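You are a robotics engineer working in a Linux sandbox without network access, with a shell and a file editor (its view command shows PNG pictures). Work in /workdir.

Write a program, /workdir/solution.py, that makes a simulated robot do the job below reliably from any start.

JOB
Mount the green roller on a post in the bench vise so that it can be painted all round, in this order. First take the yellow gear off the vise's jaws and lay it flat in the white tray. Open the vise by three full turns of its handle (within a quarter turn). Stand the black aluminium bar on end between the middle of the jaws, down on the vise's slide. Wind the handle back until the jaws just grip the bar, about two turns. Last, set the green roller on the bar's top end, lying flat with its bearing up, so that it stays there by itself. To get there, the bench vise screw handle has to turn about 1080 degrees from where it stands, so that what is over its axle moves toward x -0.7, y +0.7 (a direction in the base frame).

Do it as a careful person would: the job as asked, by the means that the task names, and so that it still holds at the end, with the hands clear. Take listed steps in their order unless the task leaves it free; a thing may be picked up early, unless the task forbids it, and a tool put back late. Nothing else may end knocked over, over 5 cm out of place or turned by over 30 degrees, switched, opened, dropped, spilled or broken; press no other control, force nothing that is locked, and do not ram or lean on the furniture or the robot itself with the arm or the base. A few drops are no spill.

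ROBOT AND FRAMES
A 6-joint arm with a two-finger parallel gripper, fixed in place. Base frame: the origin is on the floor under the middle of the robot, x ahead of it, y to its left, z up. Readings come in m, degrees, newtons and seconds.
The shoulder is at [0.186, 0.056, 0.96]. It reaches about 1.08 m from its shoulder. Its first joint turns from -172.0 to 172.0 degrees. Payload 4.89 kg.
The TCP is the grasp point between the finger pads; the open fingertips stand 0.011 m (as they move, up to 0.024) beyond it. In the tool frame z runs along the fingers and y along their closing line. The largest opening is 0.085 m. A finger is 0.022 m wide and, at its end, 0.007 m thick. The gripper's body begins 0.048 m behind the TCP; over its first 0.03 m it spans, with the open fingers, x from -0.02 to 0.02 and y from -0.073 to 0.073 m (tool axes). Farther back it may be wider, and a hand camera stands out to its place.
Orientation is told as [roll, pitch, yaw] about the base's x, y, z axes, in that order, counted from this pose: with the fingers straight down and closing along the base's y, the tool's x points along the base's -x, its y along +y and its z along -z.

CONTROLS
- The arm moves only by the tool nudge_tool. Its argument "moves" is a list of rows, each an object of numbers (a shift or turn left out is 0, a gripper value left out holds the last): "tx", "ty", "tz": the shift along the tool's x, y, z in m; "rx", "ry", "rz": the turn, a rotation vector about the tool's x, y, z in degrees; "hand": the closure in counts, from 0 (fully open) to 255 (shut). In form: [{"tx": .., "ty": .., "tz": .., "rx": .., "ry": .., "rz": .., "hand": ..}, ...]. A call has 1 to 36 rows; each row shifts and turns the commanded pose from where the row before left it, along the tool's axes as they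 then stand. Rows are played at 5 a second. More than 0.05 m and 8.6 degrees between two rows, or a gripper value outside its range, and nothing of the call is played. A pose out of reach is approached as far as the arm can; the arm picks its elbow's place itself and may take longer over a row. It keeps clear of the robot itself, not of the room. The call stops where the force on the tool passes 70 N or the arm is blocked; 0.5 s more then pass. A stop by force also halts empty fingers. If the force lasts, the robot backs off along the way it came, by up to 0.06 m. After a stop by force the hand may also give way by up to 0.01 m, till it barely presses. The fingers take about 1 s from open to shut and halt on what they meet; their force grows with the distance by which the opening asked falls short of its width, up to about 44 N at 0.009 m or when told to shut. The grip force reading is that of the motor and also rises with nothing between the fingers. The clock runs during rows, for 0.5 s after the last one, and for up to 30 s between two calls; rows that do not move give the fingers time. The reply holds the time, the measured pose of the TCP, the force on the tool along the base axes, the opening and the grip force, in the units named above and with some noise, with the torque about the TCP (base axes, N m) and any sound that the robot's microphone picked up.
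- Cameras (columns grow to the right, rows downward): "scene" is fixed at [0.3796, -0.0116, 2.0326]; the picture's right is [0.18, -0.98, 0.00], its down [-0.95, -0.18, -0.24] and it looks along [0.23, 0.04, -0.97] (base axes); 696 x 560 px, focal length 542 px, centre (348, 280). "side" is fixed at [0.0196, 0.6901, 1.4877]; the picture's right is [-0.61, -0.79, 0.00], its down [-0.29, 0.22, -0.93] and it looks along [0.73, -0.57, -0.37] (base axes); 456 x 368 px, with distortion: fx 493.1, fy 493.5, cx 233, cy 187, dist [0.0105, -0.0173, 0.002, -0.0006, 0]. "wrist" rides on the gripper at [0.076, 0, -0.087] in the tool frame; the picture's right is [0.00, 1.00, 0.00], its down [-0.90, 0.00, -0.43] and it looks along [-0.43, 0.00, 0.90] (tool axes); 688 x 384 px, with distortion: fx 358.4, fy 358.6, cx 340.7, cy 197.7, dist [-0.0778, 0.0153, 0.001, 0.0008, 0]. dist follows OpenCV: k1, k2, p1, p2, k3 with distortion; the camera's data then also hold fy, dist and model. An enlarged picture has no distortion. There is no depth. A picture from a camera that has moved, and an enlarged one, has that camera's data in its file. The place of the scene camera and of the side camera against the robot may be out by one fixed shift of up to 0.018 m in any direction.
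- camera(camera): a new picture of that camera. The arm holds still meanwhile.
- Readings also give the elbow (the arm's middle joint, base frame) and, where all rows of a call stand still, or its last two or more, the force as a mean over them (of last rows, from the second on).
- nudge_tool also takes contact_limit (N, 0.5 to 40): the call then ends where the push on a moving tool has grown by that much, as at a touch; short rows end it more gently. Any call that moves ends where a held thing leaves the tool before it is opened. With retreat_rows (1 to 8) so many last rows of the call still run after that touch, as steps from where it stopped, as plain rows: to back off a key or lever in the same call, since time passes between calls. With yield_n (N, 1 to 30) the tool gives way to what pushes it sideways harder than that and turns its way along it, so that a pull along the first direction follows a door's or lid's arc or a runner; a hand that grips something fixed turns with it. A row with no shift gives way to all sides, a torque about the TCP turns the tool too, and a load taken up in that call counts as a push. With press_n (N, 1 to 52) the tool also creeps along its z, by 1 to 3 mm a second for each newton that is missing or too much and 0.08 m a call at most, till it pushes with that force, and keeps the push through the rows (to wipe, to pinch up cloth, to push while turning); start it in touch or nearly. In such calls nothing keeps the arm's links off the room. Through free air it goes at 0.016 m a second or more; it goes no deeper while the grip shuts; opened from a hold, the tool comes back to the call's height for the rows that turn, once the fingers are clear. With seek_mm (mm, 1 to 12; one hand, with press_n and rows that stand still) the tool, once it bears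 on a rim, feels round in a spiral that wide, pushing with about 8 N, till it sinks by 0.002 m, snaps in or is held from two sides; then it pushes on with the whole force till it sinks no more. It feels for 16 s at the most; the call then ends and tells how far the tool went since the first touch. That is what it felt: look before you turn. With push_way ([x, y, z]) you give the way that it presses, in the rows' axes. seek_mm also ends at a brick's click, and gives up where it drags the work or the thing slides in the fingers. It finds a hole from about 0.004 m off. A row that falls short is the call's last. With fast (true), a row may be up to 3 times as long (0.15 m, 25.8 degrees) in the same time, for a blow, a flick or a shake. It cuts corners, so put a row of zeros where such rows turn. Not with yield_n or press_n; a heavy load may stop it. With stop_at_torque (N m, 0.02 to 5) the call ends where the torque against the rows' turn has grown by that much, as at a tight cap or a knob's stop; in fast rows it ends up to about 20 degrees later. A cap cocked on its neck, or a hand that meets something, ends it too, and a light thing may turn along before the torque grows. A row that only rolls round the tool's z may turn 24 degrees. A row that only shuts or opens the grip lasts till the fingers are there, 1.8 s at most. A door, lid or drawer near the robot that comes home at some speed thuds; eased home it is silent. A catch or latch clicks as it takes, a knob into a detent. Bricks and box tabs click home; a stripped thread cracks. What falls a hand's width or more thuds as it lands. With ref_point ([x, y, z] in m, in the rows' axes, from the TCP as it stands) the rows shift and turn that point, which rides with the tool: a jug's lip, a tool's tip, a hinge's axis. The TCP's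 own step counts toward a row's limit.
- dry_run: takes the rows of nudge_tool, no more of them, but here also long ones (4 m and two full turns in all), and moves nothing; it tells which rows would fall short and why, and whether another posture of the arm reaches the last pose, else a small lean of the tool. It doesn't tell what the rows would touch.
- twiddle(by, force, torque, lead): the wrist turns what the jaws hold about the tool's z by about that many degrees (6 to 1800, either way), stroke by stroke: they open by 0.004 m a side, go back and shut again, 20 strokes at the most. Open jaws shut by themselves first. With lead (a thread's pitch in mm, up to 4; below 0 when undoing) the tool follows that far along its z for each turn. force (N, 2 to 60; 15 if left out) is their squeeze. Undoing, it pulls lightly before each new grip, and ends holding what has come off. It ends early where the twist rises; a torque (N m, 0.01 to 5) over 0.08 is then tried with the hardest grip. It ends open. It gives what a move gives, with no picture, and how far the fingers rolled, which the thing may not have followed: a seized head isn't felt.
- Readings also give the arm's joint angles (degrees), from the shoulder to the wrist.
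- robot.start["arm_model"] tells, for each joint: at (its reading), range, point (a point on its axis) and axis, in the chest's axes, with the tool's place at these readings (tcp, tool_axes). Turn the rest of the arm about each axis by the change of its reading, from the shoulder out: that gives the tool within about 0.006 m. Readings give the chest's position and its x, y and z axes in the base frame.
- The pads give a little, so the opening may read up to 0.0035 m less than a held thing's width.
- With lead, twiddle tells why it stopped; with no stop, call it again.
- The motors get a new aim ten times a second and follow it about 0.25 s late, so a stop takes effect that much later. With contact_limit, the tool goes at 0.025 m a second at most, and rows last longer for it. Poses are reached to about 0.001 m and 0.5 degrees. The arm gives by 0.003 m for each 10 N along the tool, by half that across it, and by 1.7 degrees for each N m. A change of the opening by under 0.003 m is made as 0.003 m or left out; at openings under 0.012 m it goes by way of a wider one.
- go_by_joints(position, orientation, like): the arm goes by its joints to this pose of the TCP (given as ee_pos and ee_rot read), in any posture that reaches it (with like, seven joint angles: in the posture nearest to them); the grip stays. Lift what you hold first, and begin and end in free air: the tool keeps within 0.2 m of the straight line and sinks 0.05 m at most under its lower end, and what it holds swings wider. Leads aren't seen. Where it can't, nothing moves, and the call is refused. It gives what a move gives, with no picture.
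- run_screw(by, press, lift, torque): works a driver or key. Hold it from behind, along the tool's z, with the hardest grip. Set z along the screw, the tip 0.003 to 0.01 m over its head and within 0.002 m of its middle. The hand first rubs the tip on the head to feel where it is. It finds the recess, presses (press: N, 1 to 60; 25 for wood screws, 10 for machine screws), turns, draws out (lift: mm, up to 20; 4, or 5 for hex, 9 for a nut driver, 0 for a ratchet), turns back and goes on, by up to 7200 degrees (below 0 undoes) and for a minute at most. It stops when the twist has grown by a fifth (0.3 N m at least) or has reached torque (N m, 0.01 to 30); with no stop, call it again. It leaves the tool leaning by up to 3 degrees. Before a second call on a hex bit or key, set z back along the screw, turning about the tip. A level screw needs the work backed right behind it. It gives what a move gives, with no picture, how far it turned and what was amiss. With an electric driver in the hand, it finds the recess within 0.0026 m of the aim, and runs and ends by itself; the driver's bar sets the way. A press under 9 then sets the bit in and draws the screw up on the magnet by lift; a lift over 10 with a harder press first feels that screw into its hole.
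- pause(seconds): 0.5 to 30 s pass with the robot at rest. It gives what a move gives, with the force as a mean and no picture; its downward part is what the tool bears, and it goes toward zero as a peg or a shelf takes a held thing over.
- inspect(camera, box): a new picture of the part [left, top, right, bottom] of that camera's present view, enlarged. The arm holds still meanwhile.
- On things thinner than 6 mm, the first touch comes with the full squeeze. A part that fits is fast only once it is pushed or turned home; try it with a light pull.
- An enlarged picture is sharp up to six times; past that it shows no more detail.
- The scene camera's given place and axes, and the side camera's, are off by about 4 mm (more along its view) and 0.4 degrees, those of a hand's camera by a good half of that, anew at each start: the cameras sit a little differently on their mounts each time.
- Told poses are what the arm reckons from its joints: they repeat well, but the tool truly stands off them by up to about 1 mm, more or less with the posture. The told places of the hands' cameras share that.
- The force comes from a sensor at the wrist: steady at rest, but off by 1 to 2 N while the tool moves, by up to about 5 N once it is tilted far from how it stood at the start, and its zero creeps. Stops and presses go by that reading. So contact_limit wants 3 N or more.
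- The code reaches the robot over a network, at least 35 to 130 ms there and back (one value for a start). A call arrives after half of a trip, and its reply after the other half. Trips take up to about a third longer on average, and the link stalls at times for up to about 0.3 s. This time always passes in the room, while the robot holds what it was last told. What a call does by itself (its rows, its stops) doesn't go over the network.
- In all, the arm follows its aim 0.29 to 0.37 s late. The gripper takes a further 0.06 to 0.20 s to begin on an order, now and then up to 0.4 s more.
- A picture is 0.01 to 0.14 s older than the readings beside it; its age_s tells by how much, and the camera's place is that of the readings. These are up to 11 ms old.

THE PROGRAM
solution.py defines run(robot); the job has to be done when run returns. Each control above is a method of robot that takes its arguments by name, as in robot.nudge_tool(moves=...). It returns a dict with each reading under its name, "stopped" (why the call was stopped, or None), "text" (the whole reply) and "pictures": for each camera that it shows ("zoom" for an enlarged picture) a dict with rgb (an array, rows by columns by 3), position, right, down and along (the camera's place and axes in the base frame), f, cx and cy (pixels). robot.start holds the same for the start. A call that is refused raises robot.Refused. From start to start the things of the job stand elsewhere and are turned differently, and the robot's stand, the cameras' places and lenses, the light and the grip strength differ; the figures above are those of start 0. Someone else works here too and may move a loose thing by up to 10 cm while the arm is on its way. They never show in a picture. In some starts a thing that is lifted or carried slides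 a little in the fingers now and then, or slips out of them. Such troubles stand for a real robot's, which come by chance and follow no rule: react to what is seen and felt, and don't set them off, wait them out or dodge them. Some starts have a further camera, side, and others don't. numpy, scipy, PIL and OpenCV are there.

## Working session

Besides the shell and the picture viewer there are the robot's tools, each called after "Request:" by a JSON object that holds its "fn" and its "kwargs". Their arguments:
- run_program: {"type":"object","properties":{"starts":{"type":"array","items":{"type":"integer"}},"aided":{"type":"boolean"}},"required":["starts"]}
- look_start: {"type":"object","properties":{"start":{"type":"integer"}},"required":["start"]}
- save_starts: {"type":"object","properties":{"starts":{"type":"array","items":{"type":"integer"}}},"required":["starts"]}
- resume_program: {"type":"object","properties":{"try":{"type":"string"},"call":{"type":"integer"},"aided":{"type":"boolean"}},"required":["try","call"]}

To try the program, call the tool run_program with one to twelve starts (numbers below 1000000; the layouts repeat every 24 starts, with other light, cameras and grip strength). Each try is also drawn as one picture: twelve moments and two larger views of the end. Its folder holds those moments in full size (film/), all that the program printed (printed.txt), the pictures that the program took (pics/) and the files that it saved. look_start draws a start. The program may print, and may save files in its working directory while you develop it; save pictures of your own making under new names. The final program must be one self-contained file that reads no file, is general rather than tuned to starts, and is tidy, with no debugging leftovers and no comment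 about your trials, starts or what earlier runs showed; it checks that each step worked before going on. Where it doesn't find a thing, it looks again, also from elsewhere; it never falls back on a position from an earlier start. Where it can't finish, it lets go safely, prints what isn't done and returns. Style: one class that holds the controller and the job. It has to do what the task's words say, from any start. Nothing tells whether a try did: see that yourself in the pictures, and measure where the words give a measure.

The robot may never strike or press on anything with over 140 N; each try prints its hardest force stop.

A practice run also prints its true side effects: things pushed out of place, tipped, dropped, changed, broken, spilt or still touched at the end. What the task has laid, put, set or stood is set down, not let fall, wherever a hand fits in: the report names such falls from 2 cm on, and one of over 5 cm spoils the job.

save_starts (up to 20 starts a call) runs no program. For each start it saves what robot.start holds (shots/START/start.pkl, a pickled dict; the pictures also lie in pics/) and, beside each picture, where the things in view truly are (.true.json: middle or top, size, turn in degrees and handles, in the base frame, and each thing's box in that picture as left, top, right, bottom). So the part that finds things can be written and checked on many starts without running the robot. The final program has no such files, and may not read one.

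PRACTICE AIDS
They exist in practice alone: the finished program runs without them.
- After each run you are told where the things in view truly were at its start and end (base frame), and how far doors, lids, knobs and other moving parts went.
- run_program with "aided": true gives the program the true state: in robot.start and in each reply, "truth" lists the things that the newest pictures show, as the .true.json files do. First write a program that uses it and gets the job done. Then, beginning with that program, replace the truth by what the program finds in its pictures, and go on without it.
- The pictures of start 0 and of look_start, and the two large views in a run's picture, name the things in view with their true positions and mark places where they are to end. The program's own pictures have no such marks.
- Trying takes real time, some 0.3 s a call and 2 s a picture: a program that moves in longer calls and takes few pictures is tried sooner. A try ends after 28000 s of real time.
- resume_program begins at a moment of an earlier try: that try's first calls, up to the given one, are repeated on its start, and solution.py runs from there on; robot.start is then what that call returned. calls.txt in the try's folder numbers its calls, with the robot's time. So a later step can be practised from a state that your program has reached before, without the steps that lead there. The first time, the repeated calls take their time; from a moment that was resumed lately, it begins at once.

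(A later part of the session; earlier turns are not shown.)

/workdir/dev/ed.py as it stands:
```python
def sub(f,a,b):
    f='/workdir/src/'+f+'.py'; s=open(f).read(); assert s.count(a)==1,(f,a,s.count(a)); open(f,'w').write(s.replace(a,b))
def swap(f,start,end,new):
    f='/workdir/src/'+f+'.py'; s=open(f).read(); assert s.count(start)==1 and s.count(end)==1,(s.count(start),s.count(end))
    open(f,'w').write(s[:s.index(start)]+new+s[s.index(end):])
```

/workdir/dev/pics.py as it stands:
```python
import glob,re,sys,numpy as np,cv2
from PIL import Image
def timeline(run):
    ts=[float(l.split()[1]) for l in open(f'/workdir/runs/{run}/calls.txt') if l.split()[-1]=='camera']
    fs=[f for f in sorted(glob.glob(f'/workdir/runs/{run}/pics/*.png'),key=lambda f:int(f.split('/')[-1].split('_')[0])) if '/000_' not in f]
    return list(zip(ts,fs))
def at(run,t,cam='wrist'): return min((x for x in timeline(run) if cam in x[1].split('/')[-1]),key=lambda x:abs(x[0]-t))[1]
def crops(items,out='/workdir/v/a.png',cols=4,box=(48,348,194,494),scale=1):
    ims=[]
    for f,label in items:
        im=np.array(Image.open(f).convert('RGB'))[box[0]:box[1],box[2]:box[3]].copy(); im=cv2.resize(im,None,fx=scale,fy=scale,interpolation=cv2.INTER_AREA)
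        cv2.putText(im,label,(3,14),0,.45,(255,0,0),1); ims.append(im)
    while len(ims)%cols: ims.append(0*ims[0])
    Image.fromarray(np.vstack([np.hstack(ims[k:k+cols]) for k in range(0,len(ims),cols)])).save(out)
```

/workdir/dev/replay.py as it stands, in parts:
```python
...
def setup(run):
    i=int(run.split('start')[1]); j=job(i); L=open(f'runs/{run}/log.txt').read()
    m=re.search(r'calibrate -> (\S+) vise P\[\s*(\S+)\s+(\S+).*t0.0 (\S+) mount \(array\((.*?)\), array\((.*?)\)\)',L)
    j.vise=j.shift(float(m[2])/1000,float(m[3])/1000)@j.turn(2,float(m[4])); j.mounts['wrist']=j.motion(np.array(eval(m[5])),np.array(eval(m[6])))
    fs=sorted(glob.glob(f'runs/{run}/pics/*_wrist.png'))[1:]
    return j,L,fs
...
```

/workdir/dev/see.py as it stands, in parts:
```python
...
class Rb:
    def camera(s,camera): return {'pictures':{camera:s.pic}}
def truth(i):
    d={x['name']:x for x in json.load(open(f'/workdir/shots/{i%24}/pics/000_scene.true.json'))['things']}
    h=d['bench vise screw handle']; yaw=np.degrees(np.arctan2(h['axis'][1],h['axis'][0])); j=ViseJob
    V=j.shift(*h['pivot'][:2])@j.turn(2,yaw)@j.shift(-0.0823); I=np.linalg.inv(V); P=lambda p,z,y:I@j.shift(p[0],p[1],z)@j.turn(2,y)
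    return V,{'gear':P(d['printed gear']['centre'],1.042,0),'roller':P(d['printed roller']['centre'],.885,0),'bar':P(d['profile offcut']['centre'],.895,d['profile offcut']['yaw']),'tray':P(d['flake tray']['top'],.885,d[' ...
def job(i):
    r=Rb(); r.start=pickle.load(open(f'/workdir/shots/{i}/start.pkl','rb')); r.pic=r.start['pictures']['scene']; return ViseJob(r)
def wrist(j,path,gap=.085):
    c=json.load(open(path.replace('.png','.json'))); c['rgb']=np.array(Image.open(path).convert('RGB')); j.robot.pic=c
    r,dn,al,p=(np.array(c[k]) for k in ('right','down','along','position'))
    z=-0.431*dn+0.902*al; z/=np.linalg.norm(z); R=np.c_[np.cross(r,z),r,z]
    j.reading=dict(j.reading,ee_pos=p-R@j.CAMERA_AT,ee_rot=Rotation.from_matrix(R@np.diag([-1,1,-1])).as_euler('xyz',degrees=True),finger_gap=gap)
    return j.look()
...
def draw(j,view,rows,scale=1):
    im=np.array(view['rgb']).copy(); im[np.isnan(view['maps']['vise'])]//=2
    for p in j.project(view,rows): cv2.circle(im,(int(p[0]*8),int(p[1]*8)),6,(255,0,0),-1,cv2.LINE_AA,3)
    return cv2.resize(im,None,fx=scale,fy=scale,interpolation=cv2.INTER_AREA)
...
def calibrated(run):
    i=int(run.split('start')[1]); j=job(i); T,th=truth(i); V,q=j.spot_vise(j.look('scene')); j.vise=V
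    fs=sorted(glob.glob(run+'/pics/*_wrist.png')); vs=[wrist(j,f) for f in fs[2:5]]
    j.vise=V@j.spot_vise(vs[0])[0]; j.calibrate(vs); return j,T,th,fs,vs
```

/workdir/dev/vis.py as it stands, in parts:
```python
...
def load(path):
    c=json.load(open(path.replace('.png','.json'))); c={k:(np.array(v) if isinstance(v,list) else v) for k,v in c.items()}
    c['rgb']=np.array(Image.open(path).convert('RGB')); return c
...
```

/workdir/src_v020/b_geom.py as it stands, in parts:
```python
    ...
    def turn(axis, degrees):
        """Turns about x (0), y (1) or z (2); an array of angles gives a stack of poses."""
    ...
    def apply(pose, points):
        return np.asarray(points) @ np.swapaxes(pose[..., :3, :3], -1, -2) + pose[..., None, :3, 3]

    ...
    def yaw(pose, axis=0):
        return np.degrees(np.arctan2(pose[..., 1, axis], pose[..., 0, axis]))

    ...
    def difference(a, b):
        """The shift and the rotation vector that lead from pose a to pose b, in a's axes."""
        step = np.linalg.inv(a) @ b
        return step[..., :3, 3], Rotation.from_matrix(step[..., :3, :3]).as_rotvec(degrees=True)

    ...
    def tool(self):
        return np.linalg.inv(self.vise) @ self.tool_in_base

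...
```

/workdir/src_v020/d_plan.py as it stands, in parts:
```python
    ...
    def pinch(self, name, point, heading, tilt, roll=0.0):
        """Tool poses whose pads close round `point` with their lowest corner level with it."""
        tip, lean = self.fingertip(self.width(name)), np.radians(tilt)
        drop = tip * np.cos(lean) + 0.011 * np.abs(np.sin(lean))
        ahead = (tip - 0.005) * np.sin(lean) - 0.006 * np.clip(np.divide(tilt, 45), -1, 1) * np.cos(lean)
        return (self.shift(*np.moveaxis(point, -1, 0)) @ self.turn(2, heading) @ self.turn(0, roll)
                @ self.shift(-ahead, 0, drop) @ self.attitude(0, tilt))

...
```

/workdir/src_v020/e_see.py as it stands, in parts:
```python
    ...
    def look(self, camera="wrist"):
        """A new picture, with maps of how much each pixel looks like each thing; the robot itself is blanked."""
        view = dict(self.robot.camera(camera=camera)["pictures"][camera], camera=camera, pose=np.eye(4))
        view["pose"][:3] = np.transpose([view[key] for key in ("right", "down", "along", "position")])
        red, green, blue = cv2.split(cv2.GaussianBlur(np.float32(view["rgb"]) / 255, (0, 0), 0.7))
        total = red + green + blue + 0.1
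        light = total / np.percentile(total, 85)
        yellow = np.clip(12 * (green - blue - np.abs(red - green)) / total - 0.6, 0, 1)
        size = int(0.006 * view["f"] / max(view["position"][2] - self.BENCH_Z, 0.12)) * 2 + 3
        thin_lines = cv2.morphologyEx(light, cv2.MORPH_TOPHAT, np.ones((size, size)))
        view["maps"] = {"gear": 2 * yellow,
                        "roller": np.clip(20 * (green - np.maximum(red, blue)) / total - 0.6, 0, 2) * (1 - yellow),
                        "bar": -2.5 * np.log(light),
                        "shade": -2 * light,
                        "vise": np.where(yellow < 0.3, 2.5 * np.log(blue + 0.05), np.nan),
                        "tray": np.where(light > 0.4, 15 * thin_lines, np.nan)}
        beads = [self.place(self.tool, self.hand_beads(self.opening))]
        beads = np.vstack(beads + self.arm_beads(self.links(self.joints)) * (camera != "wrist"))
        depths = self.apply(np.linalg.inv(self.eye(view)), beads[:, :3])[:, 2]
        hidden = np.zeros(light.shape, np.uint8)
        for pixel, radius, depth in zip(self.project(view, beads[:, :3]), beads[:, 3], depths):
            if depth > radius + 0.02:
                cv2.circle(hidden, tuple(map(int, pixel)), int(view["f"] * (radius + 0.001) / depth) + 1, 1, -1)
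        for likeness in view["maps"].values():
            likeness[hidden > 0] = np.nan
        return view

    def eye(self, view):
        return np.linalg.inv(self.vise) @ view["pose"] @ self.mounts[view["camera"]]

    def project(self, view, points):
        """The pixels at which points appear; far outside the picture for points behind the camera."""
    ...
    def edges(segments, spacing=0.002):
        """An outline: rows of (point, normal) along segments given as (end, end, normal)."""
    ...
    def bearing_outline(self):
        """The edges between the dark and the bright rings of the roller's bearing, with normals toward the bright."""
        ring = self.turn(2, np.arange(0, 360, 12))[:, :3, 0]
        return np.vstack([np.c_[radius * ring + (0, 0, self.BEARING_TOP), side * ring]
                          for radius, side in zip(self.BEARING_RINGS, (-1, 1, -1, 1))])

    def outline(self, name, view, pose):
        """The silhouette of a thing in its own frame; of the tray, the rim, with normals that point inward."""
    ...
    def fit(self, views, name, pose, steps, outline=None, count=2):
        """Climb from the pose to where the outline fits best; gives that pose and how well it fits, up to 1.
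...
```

```bash
cd /workdir && cut -c1-170 runs/027_start98/log.txt; grep -n "" runs/027_start17/log.txt | sed -n '/take roller/,$p' | cut -c1-220; ls runs/027_start98/pics | head -50
```

```text
 #1 [0] spot_vise -> (P[654.6  22.6   0. ] y-90 t0.0, 0.8947)  (1.9s)
 #1 [0] search tray -> (P[-693.1    7.3  885. ] y148 t0.0, 0.6252)  (3.4s)
 #1 [0] search gear -> (P[   2.7    5.3 1042. ] y0 t0.0, 0.9419)  (0.1s)
 #1 [0] search roller -> (P[-491.     7.1  885. ] y0 t0.0, 0.9548)  (0.1s)
 #1 [0] search bar -> (P[-304.6    3.9  895. ] y167 t0.0, 0.7027)  (1.4s)
 #3 [11] look_at (-0.05, 0, 1) gear 15 -> wrist tool P[ -48.3    0.7 1181.1] y15 t15.0 (0.1s)
 #5 [16] look_at (-0.05, 0, 1) gear 15 -> wrist tool P[ -50.2  -13.4 1240.5] y-90 t15.0 (0.1s)
 #7 [21] look_at (-0.05, 0, 1) gear 15 -> wrist tool P[ -61.     6.6 1239.6] y150 t14.9 (0.1s)
 #7 [21] calibrate -> 0.5941 vise P[644.5  22.8   0. ] y-90 t0.0 -90.19 mount (array([ 0.0004, -0.0008, -0.001 ]), array([-0.0475, -0.0582, -0.0269])) (2.7s)
   #9 [31] look_at [-0.6931  0.0073  0.885 ] tray -> wrist tool P[-666.8   -7.   992.3] y150 t25.1 (0.2s)
   #9 [31] search tray -> (P[-703.6   -2.8  885. ] y58 t0.0, 0.4918)  (1.3s)
   #10 [31] search tray -> (P[-272.9  -44.7  885. ] y94 t0.0, 0.2349)  (1.3s)
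   #12 [40] look_at [-0.02   0.1    0.885] tray -> wrist tool P[ -20.    99.  1058.6] y120 t14.8 (0.1s)
   #12 [40] search tray -> (P[ 16.5 128.  885. ] y77 t0.0, 0.08431)  (0.4s)
   #13 [40] search tray -> (P[-693.1    7.3  885. ] y148 t0.0, 0.6232)  (3.5s)
   #15 [50] look_at [-0.6931  0.0073  0.885 ] tray -> wrist tool P[-668.3   -5.2 1054. ] y150 t25.0 (0.2s)
   #15 [50] search tray -> (P[-690.     0.7  885. ] y149 t0.0, 0.4378)  (1.6s)
   #17 [56] look_at [-0.22   0.     0.885] tray -> wrist tool P[-198.4  -21.  1054.9] y135 t25.4 (0.1s)
   #17 [56] search tray -> (P[-417.3   24.1  885. ] y86 t0.0, 0.1428)  (1.3s)
   #18 [56] search tray -> (P[-693.1    7.3  885. ] y148 t0.0, 0.6133)  (4.1s)
   #20 [68] look_at [-0.6931  0.0073  0.885 ] tray -> wrist tool P[-667.5   -8.4  991.1] y150 t24.7 (0.1s)
   #20 [68] search tray -> (P[-703.6   -3.   885. ] y58 t0.0, 0.5129)  (1.4s)
   #22 [73] look_at [-0.42   0.     0.885] tray -> wrist tool P[-393.5  -15.1  994.2] y150 t25.1 (0.2s)
   #22 [73] search tray -> (P[-452.1  123.6  885. ] y89 t0.0, 0.374)  (1.6s)
   #23 [73] search tray -> (P[-693.7    7.9  885. ] y146 t0.0, 0.6301)  (3.0s)
   #25 [82] look_at [-0.6937  0.0079  0.885 ] tray -> wrist tool P[-668.3   -6.6 1053.2] y150 t24.7 (0.1s)
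   #25 [82] search tray -> (P[-691.3   -0.   885. ] y148 t0.0, 0.5261)  (1.9s)
   #27 [85] look_at [-0.62   0.     0.885] tray -> wrist tool P[-594.2  -15.   993.2] y150 t25.5 (0.1s)
   #27 [85] search tray -> (P[-690.3    1.   885. ] y148 t0.0, 0.5189)  (1.5s)
   #28 [85] search tray -> (P[-267.   -44.5  885. ] y94 t0.0, 0.2513)  (1.7s)
   #30 [94] look_at [-0.05  -0.04   0.885] tray -> wrist tool P[-37.3 -87.2 989.5] y105 t34.8 (0.2s)
   #30 [94] search tray -> (P[ 26.4 122.5 885. ] y78 t0.0, 0.1255)  (0.2s)
74: #89 [226] take roller -> (arr(29, 4, 4), P[   8.8   -4.  1109.9] y37 t35.0, True) grip [-10.2   0.   23.2] load P[-488.2    3.3  885.3] y-75 t0.2 gap 0.0484 22.5N (0.9s)
75:   #91 STOP stopped in row 9: the held thing left the tool; the commanded pose is  [0.8 0.6 4. ] 0.0208
76:   #93 [233] has_lost_load -> True  (0.0s)
77: #93 [233] deliver -> False  (0.0s)
78:     #96 [236] look_at [-0.3287  0.0026  0.885 ] roller -> wrist tool P[-336.7  -26.7  993.4] y75 t25.1 (0.1s)
79:     #96 [236] search roller -> (P[-330.5    9.1  885. ] y0 t0.0, 0.964)  (0.1s)
80:   #96 [236] find roller -> P[-330.5    9.1  885. ] y0 t0.0  (0.2s)
81:   #98 [239] look_at [-0.3305  0.0091  0.885 ] roller 0 range(0, 61, 15) -> wrist tool P[-292.3   10.   991. ] y-0 t10.0 (0.1s)
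82:   #100 [246] look_at [-0.3305  0.0091  0.885 ] roller 0 range(120, 181, 15) -> wrist tool P[-329.6    8.2  998.5] y150 t10.0 (0.1s)
83:   #102 [249] look_at [-0.3305  0.0091  0.885 ] roller 0 range(240, 301, 15) -> wrist tool P[-349.3  -61.  1040.5] y-105 t9.6 (0.1s)
84:   #102 [249] plan_transfer roller -> (P[-330.6    4.2  909.8] y52 t20.0, arr(22, 4, 4), P[  10.3   -2.3 1109.8] y30 t20.0, True)  (0.7s)
85:     #105 [262] refine roller P[-328.9    6.3  885. ] y0 t0.0 -> (P[-330.6    9.7  885. ] y0 t0.0, 0.964)  (0.0s)
86:   #105 [262] has_moved roller -> False  (0.1s)
87: #107 [267] take roller -> (arr(22, 4, 4), P[  10.3   -2.3 1109.8] y30 t20.0, True) grip [-5.9  0.  24.2] load P[-329.1    6.3  885.1] y-127 t0.4 gap 0.0489 22.8N (6.4s)
88:   #110 [272] has_slid -> True grip [ 5.3 -0.  29.1] load P[  23.8    3.4 1100.1] y-150 t11.0 gap 0.0489 22.4N (0.3s)
89:   #110 [272] plan_release -> (arr(4, 4, 4), P[  -4.2  -10.7 1107.3] y30 t30.8)  (0.0s)
90:   #113 [275] has_slid -> False grip [ 5.3 -0.  29.1] load P[  12.2   -0.3 1104. ] y-150 t0.1 gap 0.0489 22.4N (0.3s)
91:     #115 STOP stopped in row 9: the force on the tool changed by as much as was aske [-0.1  1.   0.7] 0.0489
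92:     #116 STOP stopped in row 4: the force on the tool changed by as much as was aske [0.3 0.6 0.7] 0.0489
93:   #116 [280] lower P[  -4.2  -10.7 1107.3] y30 t30.8 -> True dz 2.0 (0.0s)
94: #118 [284] deliver -> True  (0.6s)
95:   #121 [286] look_at [ 0.0127 -0.0015  1.0869] roller -> wrist tool P[  -7.9  -22.6 1255.8] y45 t25.2 (0.1s)
96:   #121 [286] search roller -> (P[   4.    -4.3 1085. ] y0 t0.0, 0.964)  (0.2s)
97: #121 [286] find roller -> P[   4.    -4.3 1085. ] y0 t0.0  (0.2s)
98:     #123 [288] look_at [ 0.004  -0.0043  1.085 ] roller -> wrist tool P[ -17.3  -24.7 1254.3] y45 t24.9 (0.1s)
99:     #123 [288] search roller -> (P[   4.    -4.4 1085. ] y0 t0.0, 0.964)  (0.2s)
100:   #123 [288] find roller -> P[   4.    -4.4 1085. ] y0 t0.0  (0.2s)
101:   #123 [288] plan_transfer roller -> (P[   2.8   -4.9 1108.8] y22 t10.0, arr(3, 4, 4), P[  11.4   -1.5 1108.8] y22 t10.0, True)  (0.7s)
102:     #126 [291] refine roller P[   4.    -4.4 1085. ] y0 t0.0 -> (P[   3.9   -3.4 1085. ] y0 t0.0, 0.964)  (0.0s)
103:   #126 [291] has_moved roller -> False  (0.1s)
104: #128 [296] take roller -> (arr(3, 4, 4), P[  11.4   -1.5 1108.8] y22 t10.0, True) grip [-2.8  0.  23.7] load P[   4.4   -3.9 1086.1] y-157 t0.1 gap 0.0489 22.6N (1.0s)
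105:   #131 [298] has_slid -> True grip [ 3.5 -0.  22.9] load P[  17.8    1.2 1103.5] y-157 t40.4 gap 0.0489 22.6N (0.3s)
106:   #131 [298] plan_release -> (arr(9, 4, 4), P[  20.6    2.3 1106.5] y22 t30.4)  (0.0s)
107:   #134 [301] has_slid -> False grip [ 3.5 -0.  22.9] load P[  13.4   -0.6 1103. ] y-158 t0.4 gap 0.0489 22.4N (0.3s)
108:     #135 STOP stopped in row 3: the force on the tool changed by as much as was aske [ 1.1 -0.8 -0.5] 0.0489
109:     #136 STOP stopped in row 7: the force on the tool changed by as much as was aske [ 0.4 -1.2  0.3] 0.0489
110:     #137 STOP stopped in row 4: the force on the tool changed by as much as was aske [ 0.4 -1.2  0.8] 0.0489
111:   #137 [306] lower P[  20.6    2.3 1106.5] y22 t30.4 -> True dz 8.9 (0.0s)
112: #139 [310] deliver -> True  (0.6s)
113:   #142 [313] look_at [ 0.0134 -0.0009  1.0938] roller -> wrist tool P[ -15.7   -8.  1203.5] y15 t24.8 (0.1s)
114:   #142 [313] search roller -> (P[  13.1    0.4 1085. ] y0 t0.0, 0.964)  (0.2s)
115: #142 [313] find roller -> P[  13.1    0.4 1085. ] y0 t0.0  (0.2s)
000_scene.json
000_scene.png
000_side.json
000_side.png
000_wrist.json
000_wrist.png
001_scene.json
001_scene.png
004_wrist.json
004_wrist.png
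006_wrist.json
006_wrist.png
010_wrist.json
010_wrist.png
013_wrist.json
013_wrist.png
014_scene.json
014_scene.png
017_wrist.json
017_wrist.png
018_scene.json
018_scene.png
021_wrist.json
021_wrist.png
024_wrist.json
024_wrist.png
025_scene.json
025_scene.png
028_wrist.json
028_wrist.png
031_wrist.json
031_wrist.png
032_scene.json
032_scene.png
035_wrist.json
035_wrist.png
037_wrist.json
037_wrist.png
038_scene.json
038_scene.png
041_wrist.json
041_wrist.png
```

```bash
cd /workdir && cat > dev/t.py <<'E'
import sys; sys.path.insert(0,'/workdir/dev')
from pics import *
r='027_start98'
ims=[np.array(Image.open(at(r,t)).convert('RGB')) for t in (31,50,82,85)]
Image.fromarray(np.vstack([np.hstack(ims[:2]),np.hstack(ims[2:])])).save('v/a.png')
r='027_start17'
crops([(at(r,t),str(t)) for t in (262,272,275,286,291,298,301,313)],'v/b.png',box=(20,384,180,500))
E
python3 dev/t.py
```

```text
(no output)
```

View /workdir/v/a.png

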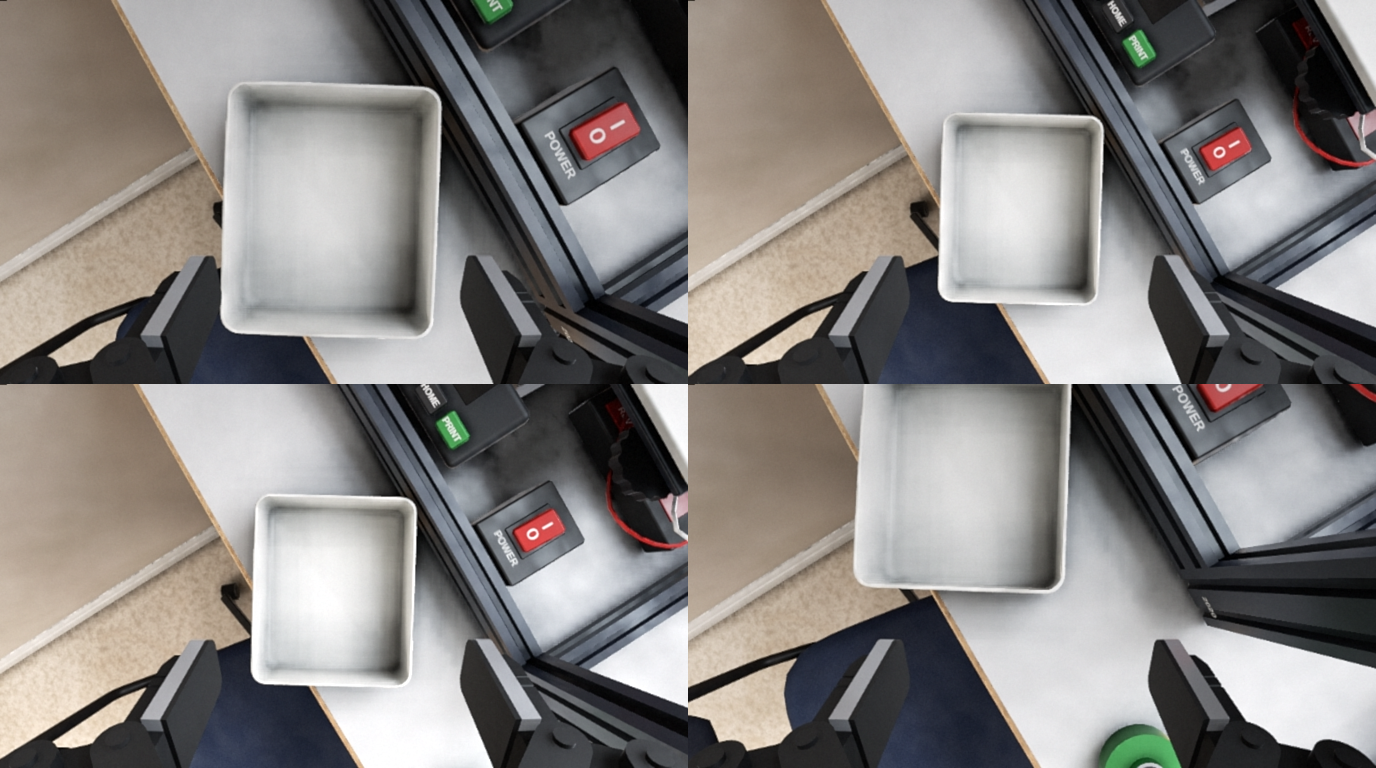

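View /workdir/v/b.png

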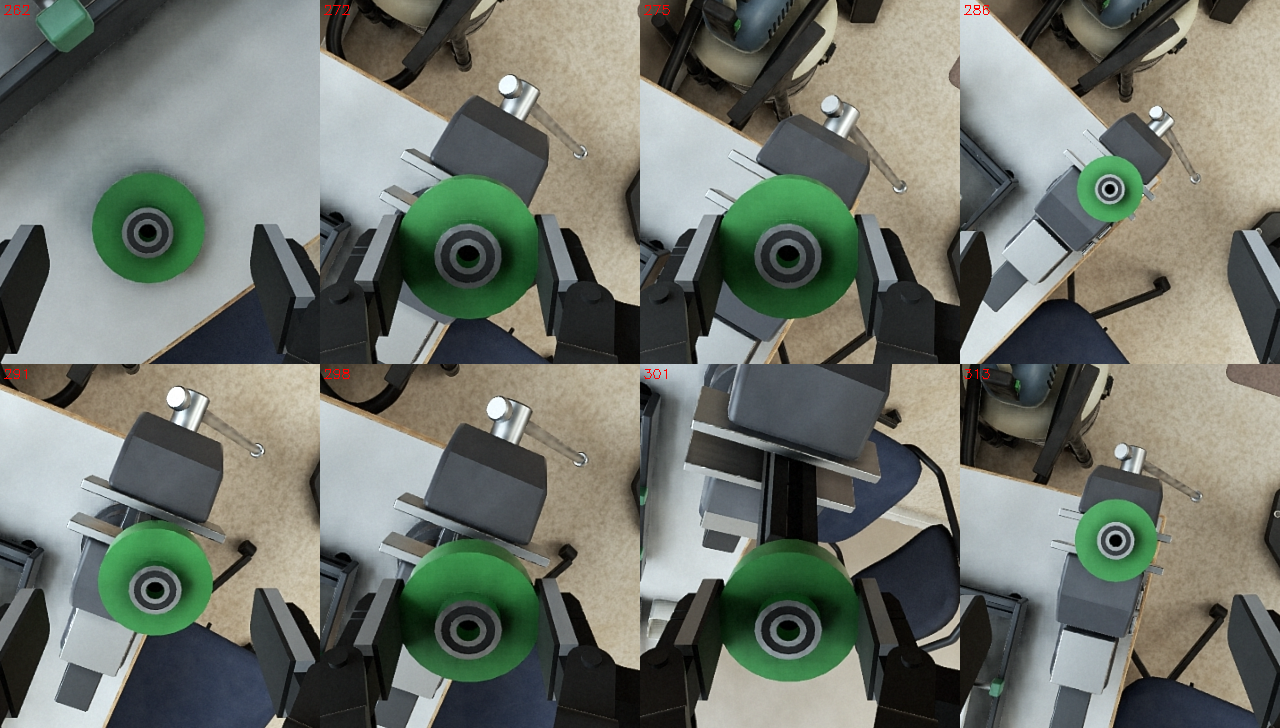

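```bash
cd /workdir && grep calibrate runs/027_*/log.txt | cut -c1-230; grep -h "has_slid" runs/01[678]_*/log.txt runs/027*/log.txt | grep "gap 0.0[45]" | cut -c1-150; cat > dev/t.py <<'E'
import sys; sys.path.insert(0,'/workdir/dev')
from replay import *
from pics import *
r='027_start17'; j,L,fs=setup(r); ims=[]
for t,tilt in ((272,20),(298,10)):
    v=wrist(j,at(r,t),.0489)
    grasp=j.pinch('roller',np.array([0,0,.002]),0.,tilt); grip=np.linalg.inv(grasp)@j.turn(2,j.yaw(grasp,1)-90)
    seen=j.tool@grip
    for pose in (seen,):
        o=np.vstack([j.outline('roller',v,pose),j.bearing_outline()]); im=draw(j,v,j.apply(pose,o[:,:3]))
        ims.append(cv2.resize(im[170:384,230:450],None,fx=3,fy=3))
Image.fromarray(np.hstack(ims)).save('v/a.png')
E
python3 dev/t.py
```

```text
runs/027_start100/log.txt: #7 [21] calibrate -> 0.6197 vise P[ 472.2 -650.7    0. ] y-135 t0.0 -135.36 mount (array([-0.001 , -0.0003,  0.0049]), array([-0.1084, -0.1904,  0.1288])) (2.4s)
runs/027_start101/log.txt: #7 [22] calibrate -> 0.4895 vise P[ 374.5 -494.8    0. ] y180 t0.0 179.95 mount (array([-0.0034, -0.0003, -0.0028]), array([0.1806, 0.0895, 0.0698])) (2.4s)
runs/027_start102/log.txt: #7 [20] calibrate -> 0.5373 vise P[ 542. -368.    0.] y-135 t0.0 -135.29 mount (array([-0.0011,  0.0012,  0.0014]), array([-0.1189, -0.1758,  0.0009])) (2.3s)
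runs/027_start17/log.txt: #7 [20] calibrate -> 0.5467 vise P[ 223.5 -742.2    0. ] y180 t0.0 179.72 mount (array([ 0.0006,  0.    , -0.0033]), array([-0.0854,  0.4304,  0.1644])) (3.4s)
runs/027_start96/log.txt: #7 [20] calibrate -> 0.4491 vise P[614.5 -86.2   0. ] y-135 t0.0 -135.03 mount (array([-0.0016,  0.001 , -0.0002]), array([ 0.2247, -0.1074,  0.0213])) (2.9s)
runs/027_start97/log.txt: #7 [20] calibrate -> 0.4965 vise P[ 323.  -595.4    0. ] y180 t0.0 179.71 mount (array([ 0.0009, -0.0004, -0.0016]), array([0.1513, 0.2478, 0.0381])) (1.8s)
runs/027_start98/log.txt: #7 [21] calibrate -> 0.5941 vise P[644.5  22.8   0. ] y-90 t0.0 -90.19 mount (array([ 0.0004, -0.0008, -0.001 ]), array([-0.0475, -0.0582, -0.0269])) (2.7s)
runs/027_start99/log.txt: #7 [19] calibrate -> 0.4789 vise P[544.9 322.6   0. ] y-90 t0.0 -89.89 mount (array([ 0.001 , -0.0013, -0.004 ]), array([0.0452, 0.1664, 0.0991])) (2.8s)
   #100 [264] has_slid -> True grip [ 5.2  0.  27.6] load P[  11.     3.4 1097.9] y90 t1.7 gap 0.0483 26.1N (0.2s)
   #103 [266] has_slid -> False grip [ 5.2  0.  27.6] load P[   9.5    2.9 1101.1] y90 t0.3 gap 0.0483 26.5N (0.3s)
   #103 [252] has_slid -> False grip [-8.3 -0.  23.9] load P[   8.1   -6.2 1103.1] y-8 t0.3 gap 0.0500 43.8N (0.2s)
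   #102 [268] has_slid -> False grip [-2.8 -0.  23.7] load P[   8.5   -5.8 1102.6] y0 t0.1 gap 0.0496 41.6N (0.2s)
   #135 [319] has_slid -> False grip [-2.8  0.  23.7] load P[  10.9   -1.5 1099.6] y-179 t0.3 gap 0.0495 25.6N (0.2s)
   #91 [250] has_slid -> True grip [ 6.9  0.  30.2] load P[  10.2    6.5 1095. ] y90 t0.2 gap 0.0484 39.1N (0.2s)
   #94 [252] has_slid -> False grip [ 6.9  0.  30.2] load P[   9.4    1.6 1101.5] y90 t0.4 gap 0.0484 39.1N (0.3s)
   #107 [271] has_slid -> False grip [ 0.   0.  22.2] load P[  10.5   -4.3 1098.9] y97 t0.2 gap 0.0483 42.7N (0.3s)
   #92 [239] has_slid -> False grip [-8.3  0.  23.9] load P[   9.4   -1.2 1100.9] y-8 t0.1 gap 0.0496 38.1N (0.3s)
   #138 [349] has_slid -> False grip [-2.8  0.  23.7] load P[  10.    -1.2 1100.5] y98 t0.2 gap 0.0501 29.8N (0.2s)
   #93 [244] has_slid -> False grip [ 2.8 -0.  23.7] load P[  11.    -0.8 1099.1] y90 t0.3 gap 0.0500 30.4N (0.3s)
   #123 [321] has_slid -> False grip [ 2.8 -0.  23.7] load P[  10.3    1.5 1100.5] y90 t0.4 gap 0.0502 26.5N (0.2s)
   #92 [243] has_slid -> False grip [ 2.8  0.  23.7] load P[   9.8   -1.3 1101.1] y90 t0.1 gap 0.0485 28.5N (0.3s)
   #98 [270] has_slid -> False grip [ 2.8  0.  23.7] load P[   9.5   -2.6 1103. ] y90 t0.3 gap 0.0499 19.8N (0.3s)
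   #138 [327] has_slid -> False grip [ 5.9  0.  24.2] load P[  10.7   -1.4 1101. ] y90 t0.2 gap 0.0499 34.7N (0.2s)
   #116 [303] has_slid -> False grip [-5.9  0.  24.2] load P[  11.9   -3.1 1099.5] y-172 t0.5 gap 0.0502 43.4N (0.2s)
   #106 [265] has_slid -> False grip [ 2.8  0.  23.7] load P[   9.8    0.2 1103.6] y90 t0.4 gap 0.0484 29.8N (0.2s)
   #99 [271] has_slid -> False grip [ 2.8 -0.  23.7] load P[  10.3   -1.6 1100.8] y180 t0.1 gap 0.0501 40.1N (0.3s)
   #89 [244] has_slid -> False grip [ 5.9 -0.  24.2] load P[  10.7   -1.8 1100.9] y90 t0.2 gap 0.0500 34.3N (0.2s)
   #94 [243] has_slid -> False grip [-2.8 -0.  23.7] load P[  10.4   -2.5 1102.2] y-180 t0.4 gap 0.0496 44.4N (0.3s)
   #92 [259] has_slid -> False grip [ 5.9 -0.  24.2] load P[  10.9   -4.4 1098.6] y90 t0.6 gap 0.0499 19.5N (0.3s)
   #123 [298] has_slid -> False grip [-2.8  0.  23.7] load P[  10.3   -1.3 1100.7] y-0 t0.1 gap 0.0484 25.1N (0.2s)
   #110 [272] has_slid -> True grip [ 5.3 -0.  29.1] load P[  23.8    3.4 1100.1] y-150 t11.0 gap 0.0489 22.4N (0.3s)
   #113 [275] has_slid -> False grip [ 5.3 -0.  29.1] load P[  12.2   -0.3 1104. ] y-150 t0.1 gap 0.0489 22.4N (0.3s)
   #131 [298] has_slid -> True grip [ 3.5 -0.  22.9] load P[  17.8    1.2 1103.5] y-157 t40.4 gap 0.0489 22.6N (0.3s)
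   #134 [301] has_slid -> False grip [ 3.5 -0.  22.9] load P[  13.4   -0.6 1103. ] y-158 t0.4 gap 0.0489 22.4N (0.3s)
   #132 [300] has_slid -> False grip [ 2.8  0.  23.7] load P[  11.2   -4.2 1099.1] y90 t0.2 gap 0.0500 39.7N (0.3s)
   #109 [277] has_slid -> True grip [ 6.7  0.  29.9] load P[  10.9   -0.6 1096.1] y90 t1.6 gap 0.0483 38.7N (0.3s)
   #112 [279] has_slid -> False grip [ 6.7  0.  29.9] load P[  10.4    0.2 1101.7] y90 t0.1 gap 0.0483 38.2N (0.3s)
   #113 [277] has_slid -> False grip [-8.3  0.  23.9] load P[  10.7    0.9 1099.4] y-172 t0.2 gap 0.0500 22.6N (0.3s)
```

View /workdir/v/a.png

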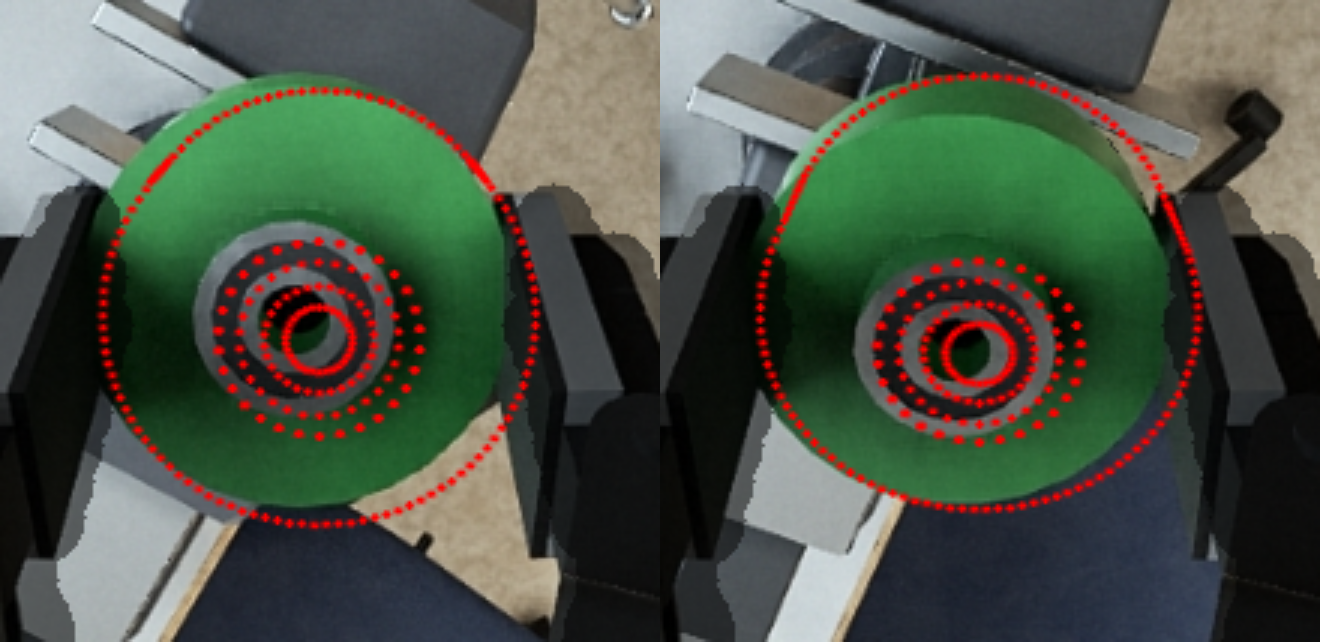

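```bash
cd /workdir && cat > dev/t.py <<'E'
import sys; sys.path.insert(0,'/workdir/dev')
from see import *
fs=['runs/027_start17/pics/004_wrist.png','runs/027_start98/pics/004_wrist.png','shots/3/pics/000_wrist.png','shots/1005/pics/000_wrist.png']
fs=[f if os.path.exists(f) else sorted(glob.glob(os.path.dirname(f)+'/*wrist.png'))[1] for f in fs]
ims=[]
for f in fs:
    im=np.array(Image.open(f).convert('RGB')); print(f,im.shape,{k:v for k,v in json.load(open(f.replace('.png','.json'))).items() if k in('f','cx','cy')})
    ims.append(cv2.resize(np.hstack([im[230:384,115:245],im[230:384,435:565]]),None,fx=2.6,fy=2.6,interpolation=cv2.INTER_CUBIC))
Image.fromarray(np.vstack([np.hstack(ims[:2]),np.hstack(ims[2:])])).save('v/a.png')
E
python3 dev/t.py
```

```text
runs/027_start17/pics/004_wrist.png (384, 688, 3) {'f': 358.4, 'cx': 340.7, 'cy': 197.7}
runs/027_start98/pics/004_wrist.png (384, 688, 3) {'f': 358.4, 'cx': 340.7, 'cy': 197.7}
shots/3/pics/000_wrist.png (384, 688, 3) {'f': 358.4, 'cx': 340.7, 'cy': 197.7}
shots/1005/pics/000_wrist.png (384, 688, 3) {'f': 358.4, 'cx': 340.7, 'cy': 197.7}
```

View /workdir/v/a.png

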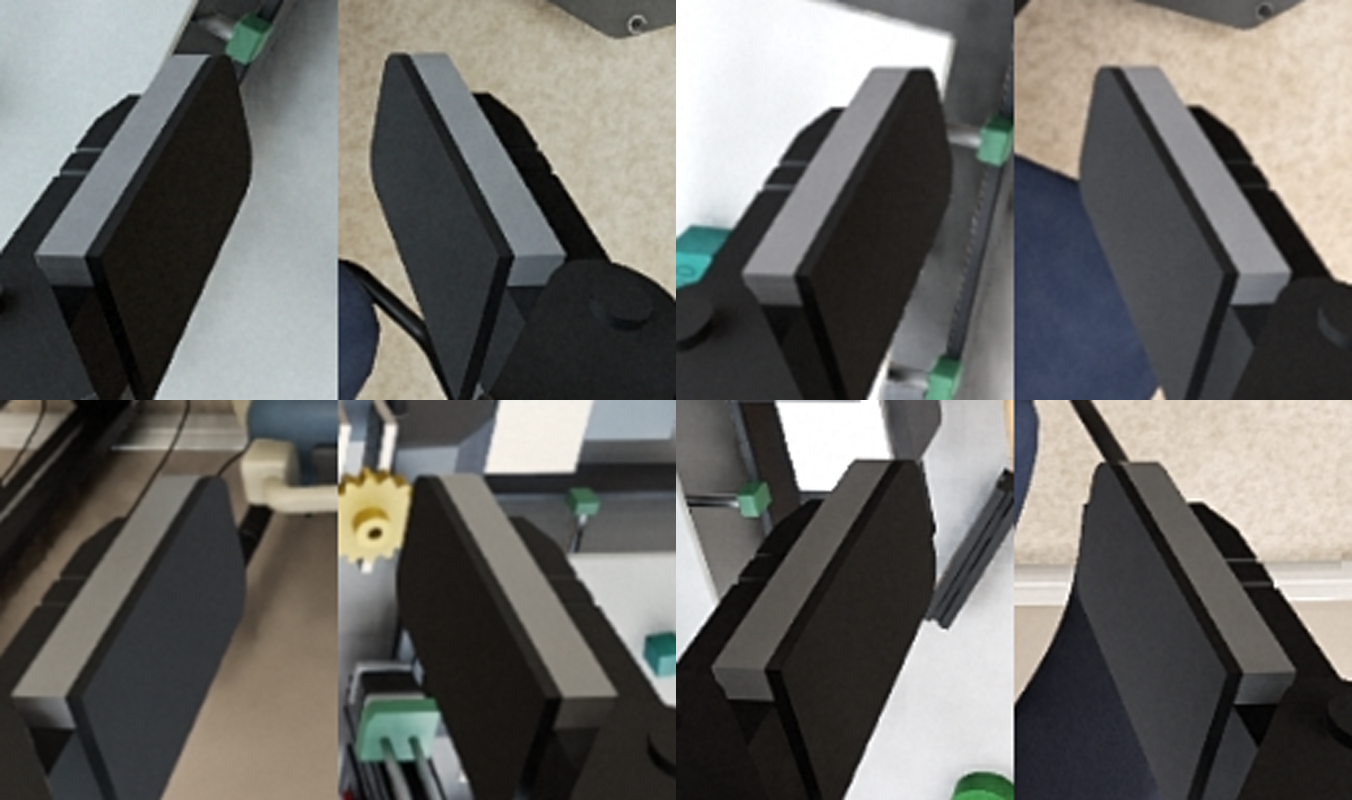

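```bash
cd /workdir && python3 - <<'E'
import sys; sys.path.insert(0,'dev')
from ed import *
sub('e_see','''            likeness[hidden > 0] = np.nan
''','''            likeness[hidden > 0] = np.nan
        view["maps"]["pads"] = 4 * np.log(light)
''')
E
cat > dev/t.py <<'E'
import sys; sys.path.insert(0,'/workdir/dev')
from see import *
def pads(j,yi=.0440,yo=.0495,z0=-.0265,z1=.011,xe=.005):
    x=.011; seg=[]
    for s in (-1,1):
        seg+=[((x,s*yi,z0),(x,s*yi,z1),(0,-s,0)),((x,s*yo,z0),(x,s*yo,z1-.014),(0,s,0)),((xe,s*yi,z0),(xe,s*yo,z0),(-1,0,0))]
    return j.edges(seg,.0007)
ims=[]
for i in (3,1005,7,12):
    j=job(i); j.robot.pic=j.robot.start['pictures']['wrist']; v=j.look(); o=pads(j)
    pose,q=j.fit([v],'pads',j.tool,(.001,.001,.0015,0,0,0),o,4)
    print(i,1000*j.difference(j.tool,pose)[0],q)
    im=np.array(v['rgb']); im=cv2.resize(im,None,fx=4,fy=4,interpolation=cv2.INTER_CUBIC)
    for p in (j.project(v,j.apply(pose,o[:,:3]))+.5)*4-.5: cv2.circle(im,(int(p[0]*8),int(p[1]*8)),8,(255,0,0),-1,cv2.LINE_AA,3)
    ims.append(np.hstack([im[240*4:360*4,115*4:215*4],im[240*4:360*4,465*4:565*4]]))
Image.fromarray(np.vstack([np.hstack(ims[:2]),np.hstack(ims[2:])])).save('v/a.png')
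E
python3 dev/t.py
```

```text
3 [-0.9344 -2.2848 -1.14  ] 0.9524871508280436
1005 [ 0.0672 -1.3696  0.9288] 0.9022134145100912
7 [-2.6688 -0.8944  6.0216] 0.9288341999053955
12 [ 0.656   3.     -1.2576] 0.5578908920288086
```

View /workdir/v/a.png

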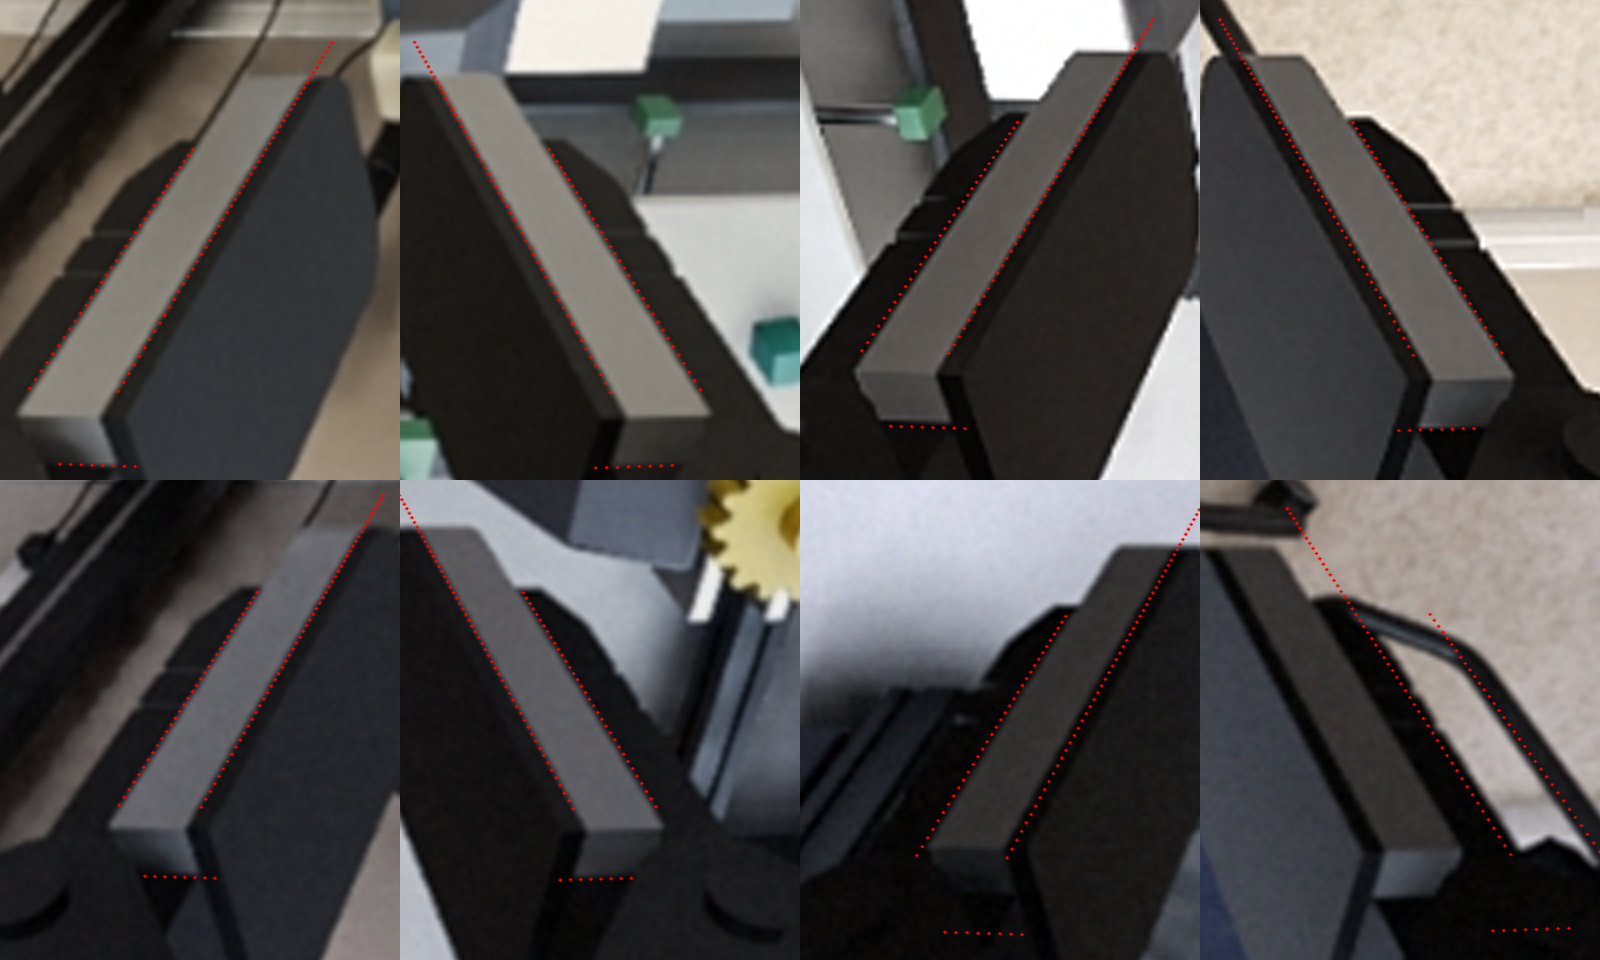

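```bash
cd /workdir && python3 - <<'E'
import sys; sys.path.insert(0,'dev')
from ed import *
sub('e_see','view["maps"]["pads"] = 4 * np.log(light)','view["maps"]["pads"] = 4 * np.log(total - 0.07)')
E
cat > dev/t.py <<'E'
import sys; sys.path.insert(0,'/workdir/dev')
from see import *
def pads(j,yi=.0440,yo=.0494,z0=-.028,z1=.006,xe=.0068):
    x=.011; seg=[]
    for s in (-1,1):
        seg+=[((x,s*yi,z0),(x,s*yi,z1),(0,-s,0)),((x,s*yo,z0),(x,s*yo,z1-.010),(0,s,0))]+[((xe,s*yi,z0),(xe,s*(yo-.001),z0),(-1,0,0))]*2
    return j.edges(seg,.001)
runs=sorted(glob.glob('runs/01[5678]_*')+glob.glob('runs/027_*'))
R={}
for run in runs:
    i=int(run.split('start')[1]); j=job(i%24); V,th=truth(i); j.vise=V
    fs=sorted(glob.glob(run+'/pics/*_wrist.png'))[1:4]; o=pads(j); out=[]; vs=[]
    for f in fs:
        v=wrist(j,f); v['pose']=np.linalg.inv(j.tool_in_base)@v['pose']; vs.append(v)
    j.vise=np.eye(4)
    pose,q=j.fit(vs,'pads',np.eye(4),(.0008,.0008,.0012,0,0,0),o,7)
    single=np.array([j.fit([v],'pads',pose,(.0003,.0003,.0005,0,0,0),o,2)[0][:3,3] for v in vs])
    R[run]=pose[:3,3]
    print(run[5:],(1000*pose[:3,3]).round(1),round(q,2),(1000*np.ptp(single,axis=0)).round(1),flush=True)
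a=np.array(list(R.values())); print(1000*a.mean(0),1000*a.std(0)); pickle.dump(R,open('v/pads.pkl','wb'))
E
time python3 dev/t.py
```

```text
015_start1 [ 0.4 -2.   3.9] 1.0 [0.1 0.1 0.2]
015_start2 [ 0.1 -0.4  3.1] 1.0 [0.1 0.1 0.3]
015_start3 [-0.  -2.5 -1.2] 1.0 [0.2 0.1 0.2]
015_start4 [-1.8  1.   2.4] 1.0 [0.1 0.1 0.2]
015_start5 [ 0.2 -2.3  7. ] 0.99 [0.1 0.1 0.1]
015_start6 [-1.1  1.2  1.2] 1.0 [0.1 0.  0.2]
015_start7 [-2.4 -1.1  6.3] 1.0 [0.1 0.  0.2]
015_start8 [0.  1.9 4.5] 1.0 [0.  0.1 0. ]
016_start1 [ 0.4 -2.   3.9] 1.0 [0.  0.1 0. ]
016_start10 [ 0.9  1.  -0.3] 1.0 [0.  0.1 0.2]
016_start3 [-0.1 -2.5 -1.2] 1.0 [0.1 0.1 0. ]
016_start4 [-1.8  1.   2.4] 1.0 [0.1 0.  0.2]
016_start5 [ 0.1 -2.3  7. ] 1.0 [0.2 0.  0.1]
016_start9 [-0.2 -1.4  4. ] 1.0 [0.  0.1 0.1]
017_start11 [-0.4  1.6  1.8] 1.0 [0.  0.1 0.2]
017_start12 [-4.5 -0.6  6.6] 1.0 [0.  0.1 0. ]
017_start13 [ 2.3 -0.8 -2.5] 1.0 [0.1 0.  0.2]
017_start14 [-1.8  2.1  2.9] 1.0 [0.1 0.  0. ]
017_start15 [-1.9  0.7  2.2] 1.0 [0.1 0.  0.1]
017_start16 [ 2.  -1.1 -3. ] 1.0 [0.1 0.1 0. ]
018_start17 [-1.5 -4.   5.2] 1.0 [0. 0. 0.]
018_start18 [3.2 0.5 0.9] 1.0 [0.1 0.1 0.2]
018_start19 [-1.6  3.6  5.3] 1.0 [0. 0. 0.]
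018_start20 [ 1.3 -0.2  1.9] 1.0 [0.1 0.  0.1]
018_start21 [-0.8 -0.6  8.2] 1.0 [0.1 0.1 0. ]
018_start22 [ 0.3 -0.4  1.5] 1.0 [0.1 0.  0. ]
018_start23 [ 4.   0.  -2.1] 0.99 [0.  0.1 0. ]
027_start100 [ 2.3  2.1 -2.2] 1.0 [0.1 0.1 0.2]
027_start101 [-3.9  2.7  4.1] 1.0 [0.1 0.1 0.2]
027_start102 [1.5 1.3 0.1] 1.0 [0. 0. 0.]
027_start17 [-1.5 -4.   5.2] 1.0 [0.1 0.  0.2]
027_start96 [-0.3  1.1  3.7] 1.0 [0.1 0.  0. ]
027_start97 [-1.6 -2.2  2.4] 1.0 [0.1 0.1 0. ]
027_start98 [-1.9  0.   3.1] 1.0 [0.1 0.  0. ]
027_start99 [-3.4 -2.   5.3] 1.0 [0.1 0.1 0.2]
[-0.3904 -0.3099  2.6773] [1.8686 1.8406 2.9099]
real	2m9.872s
user	1m53.220s
sys	0m15.163s
```

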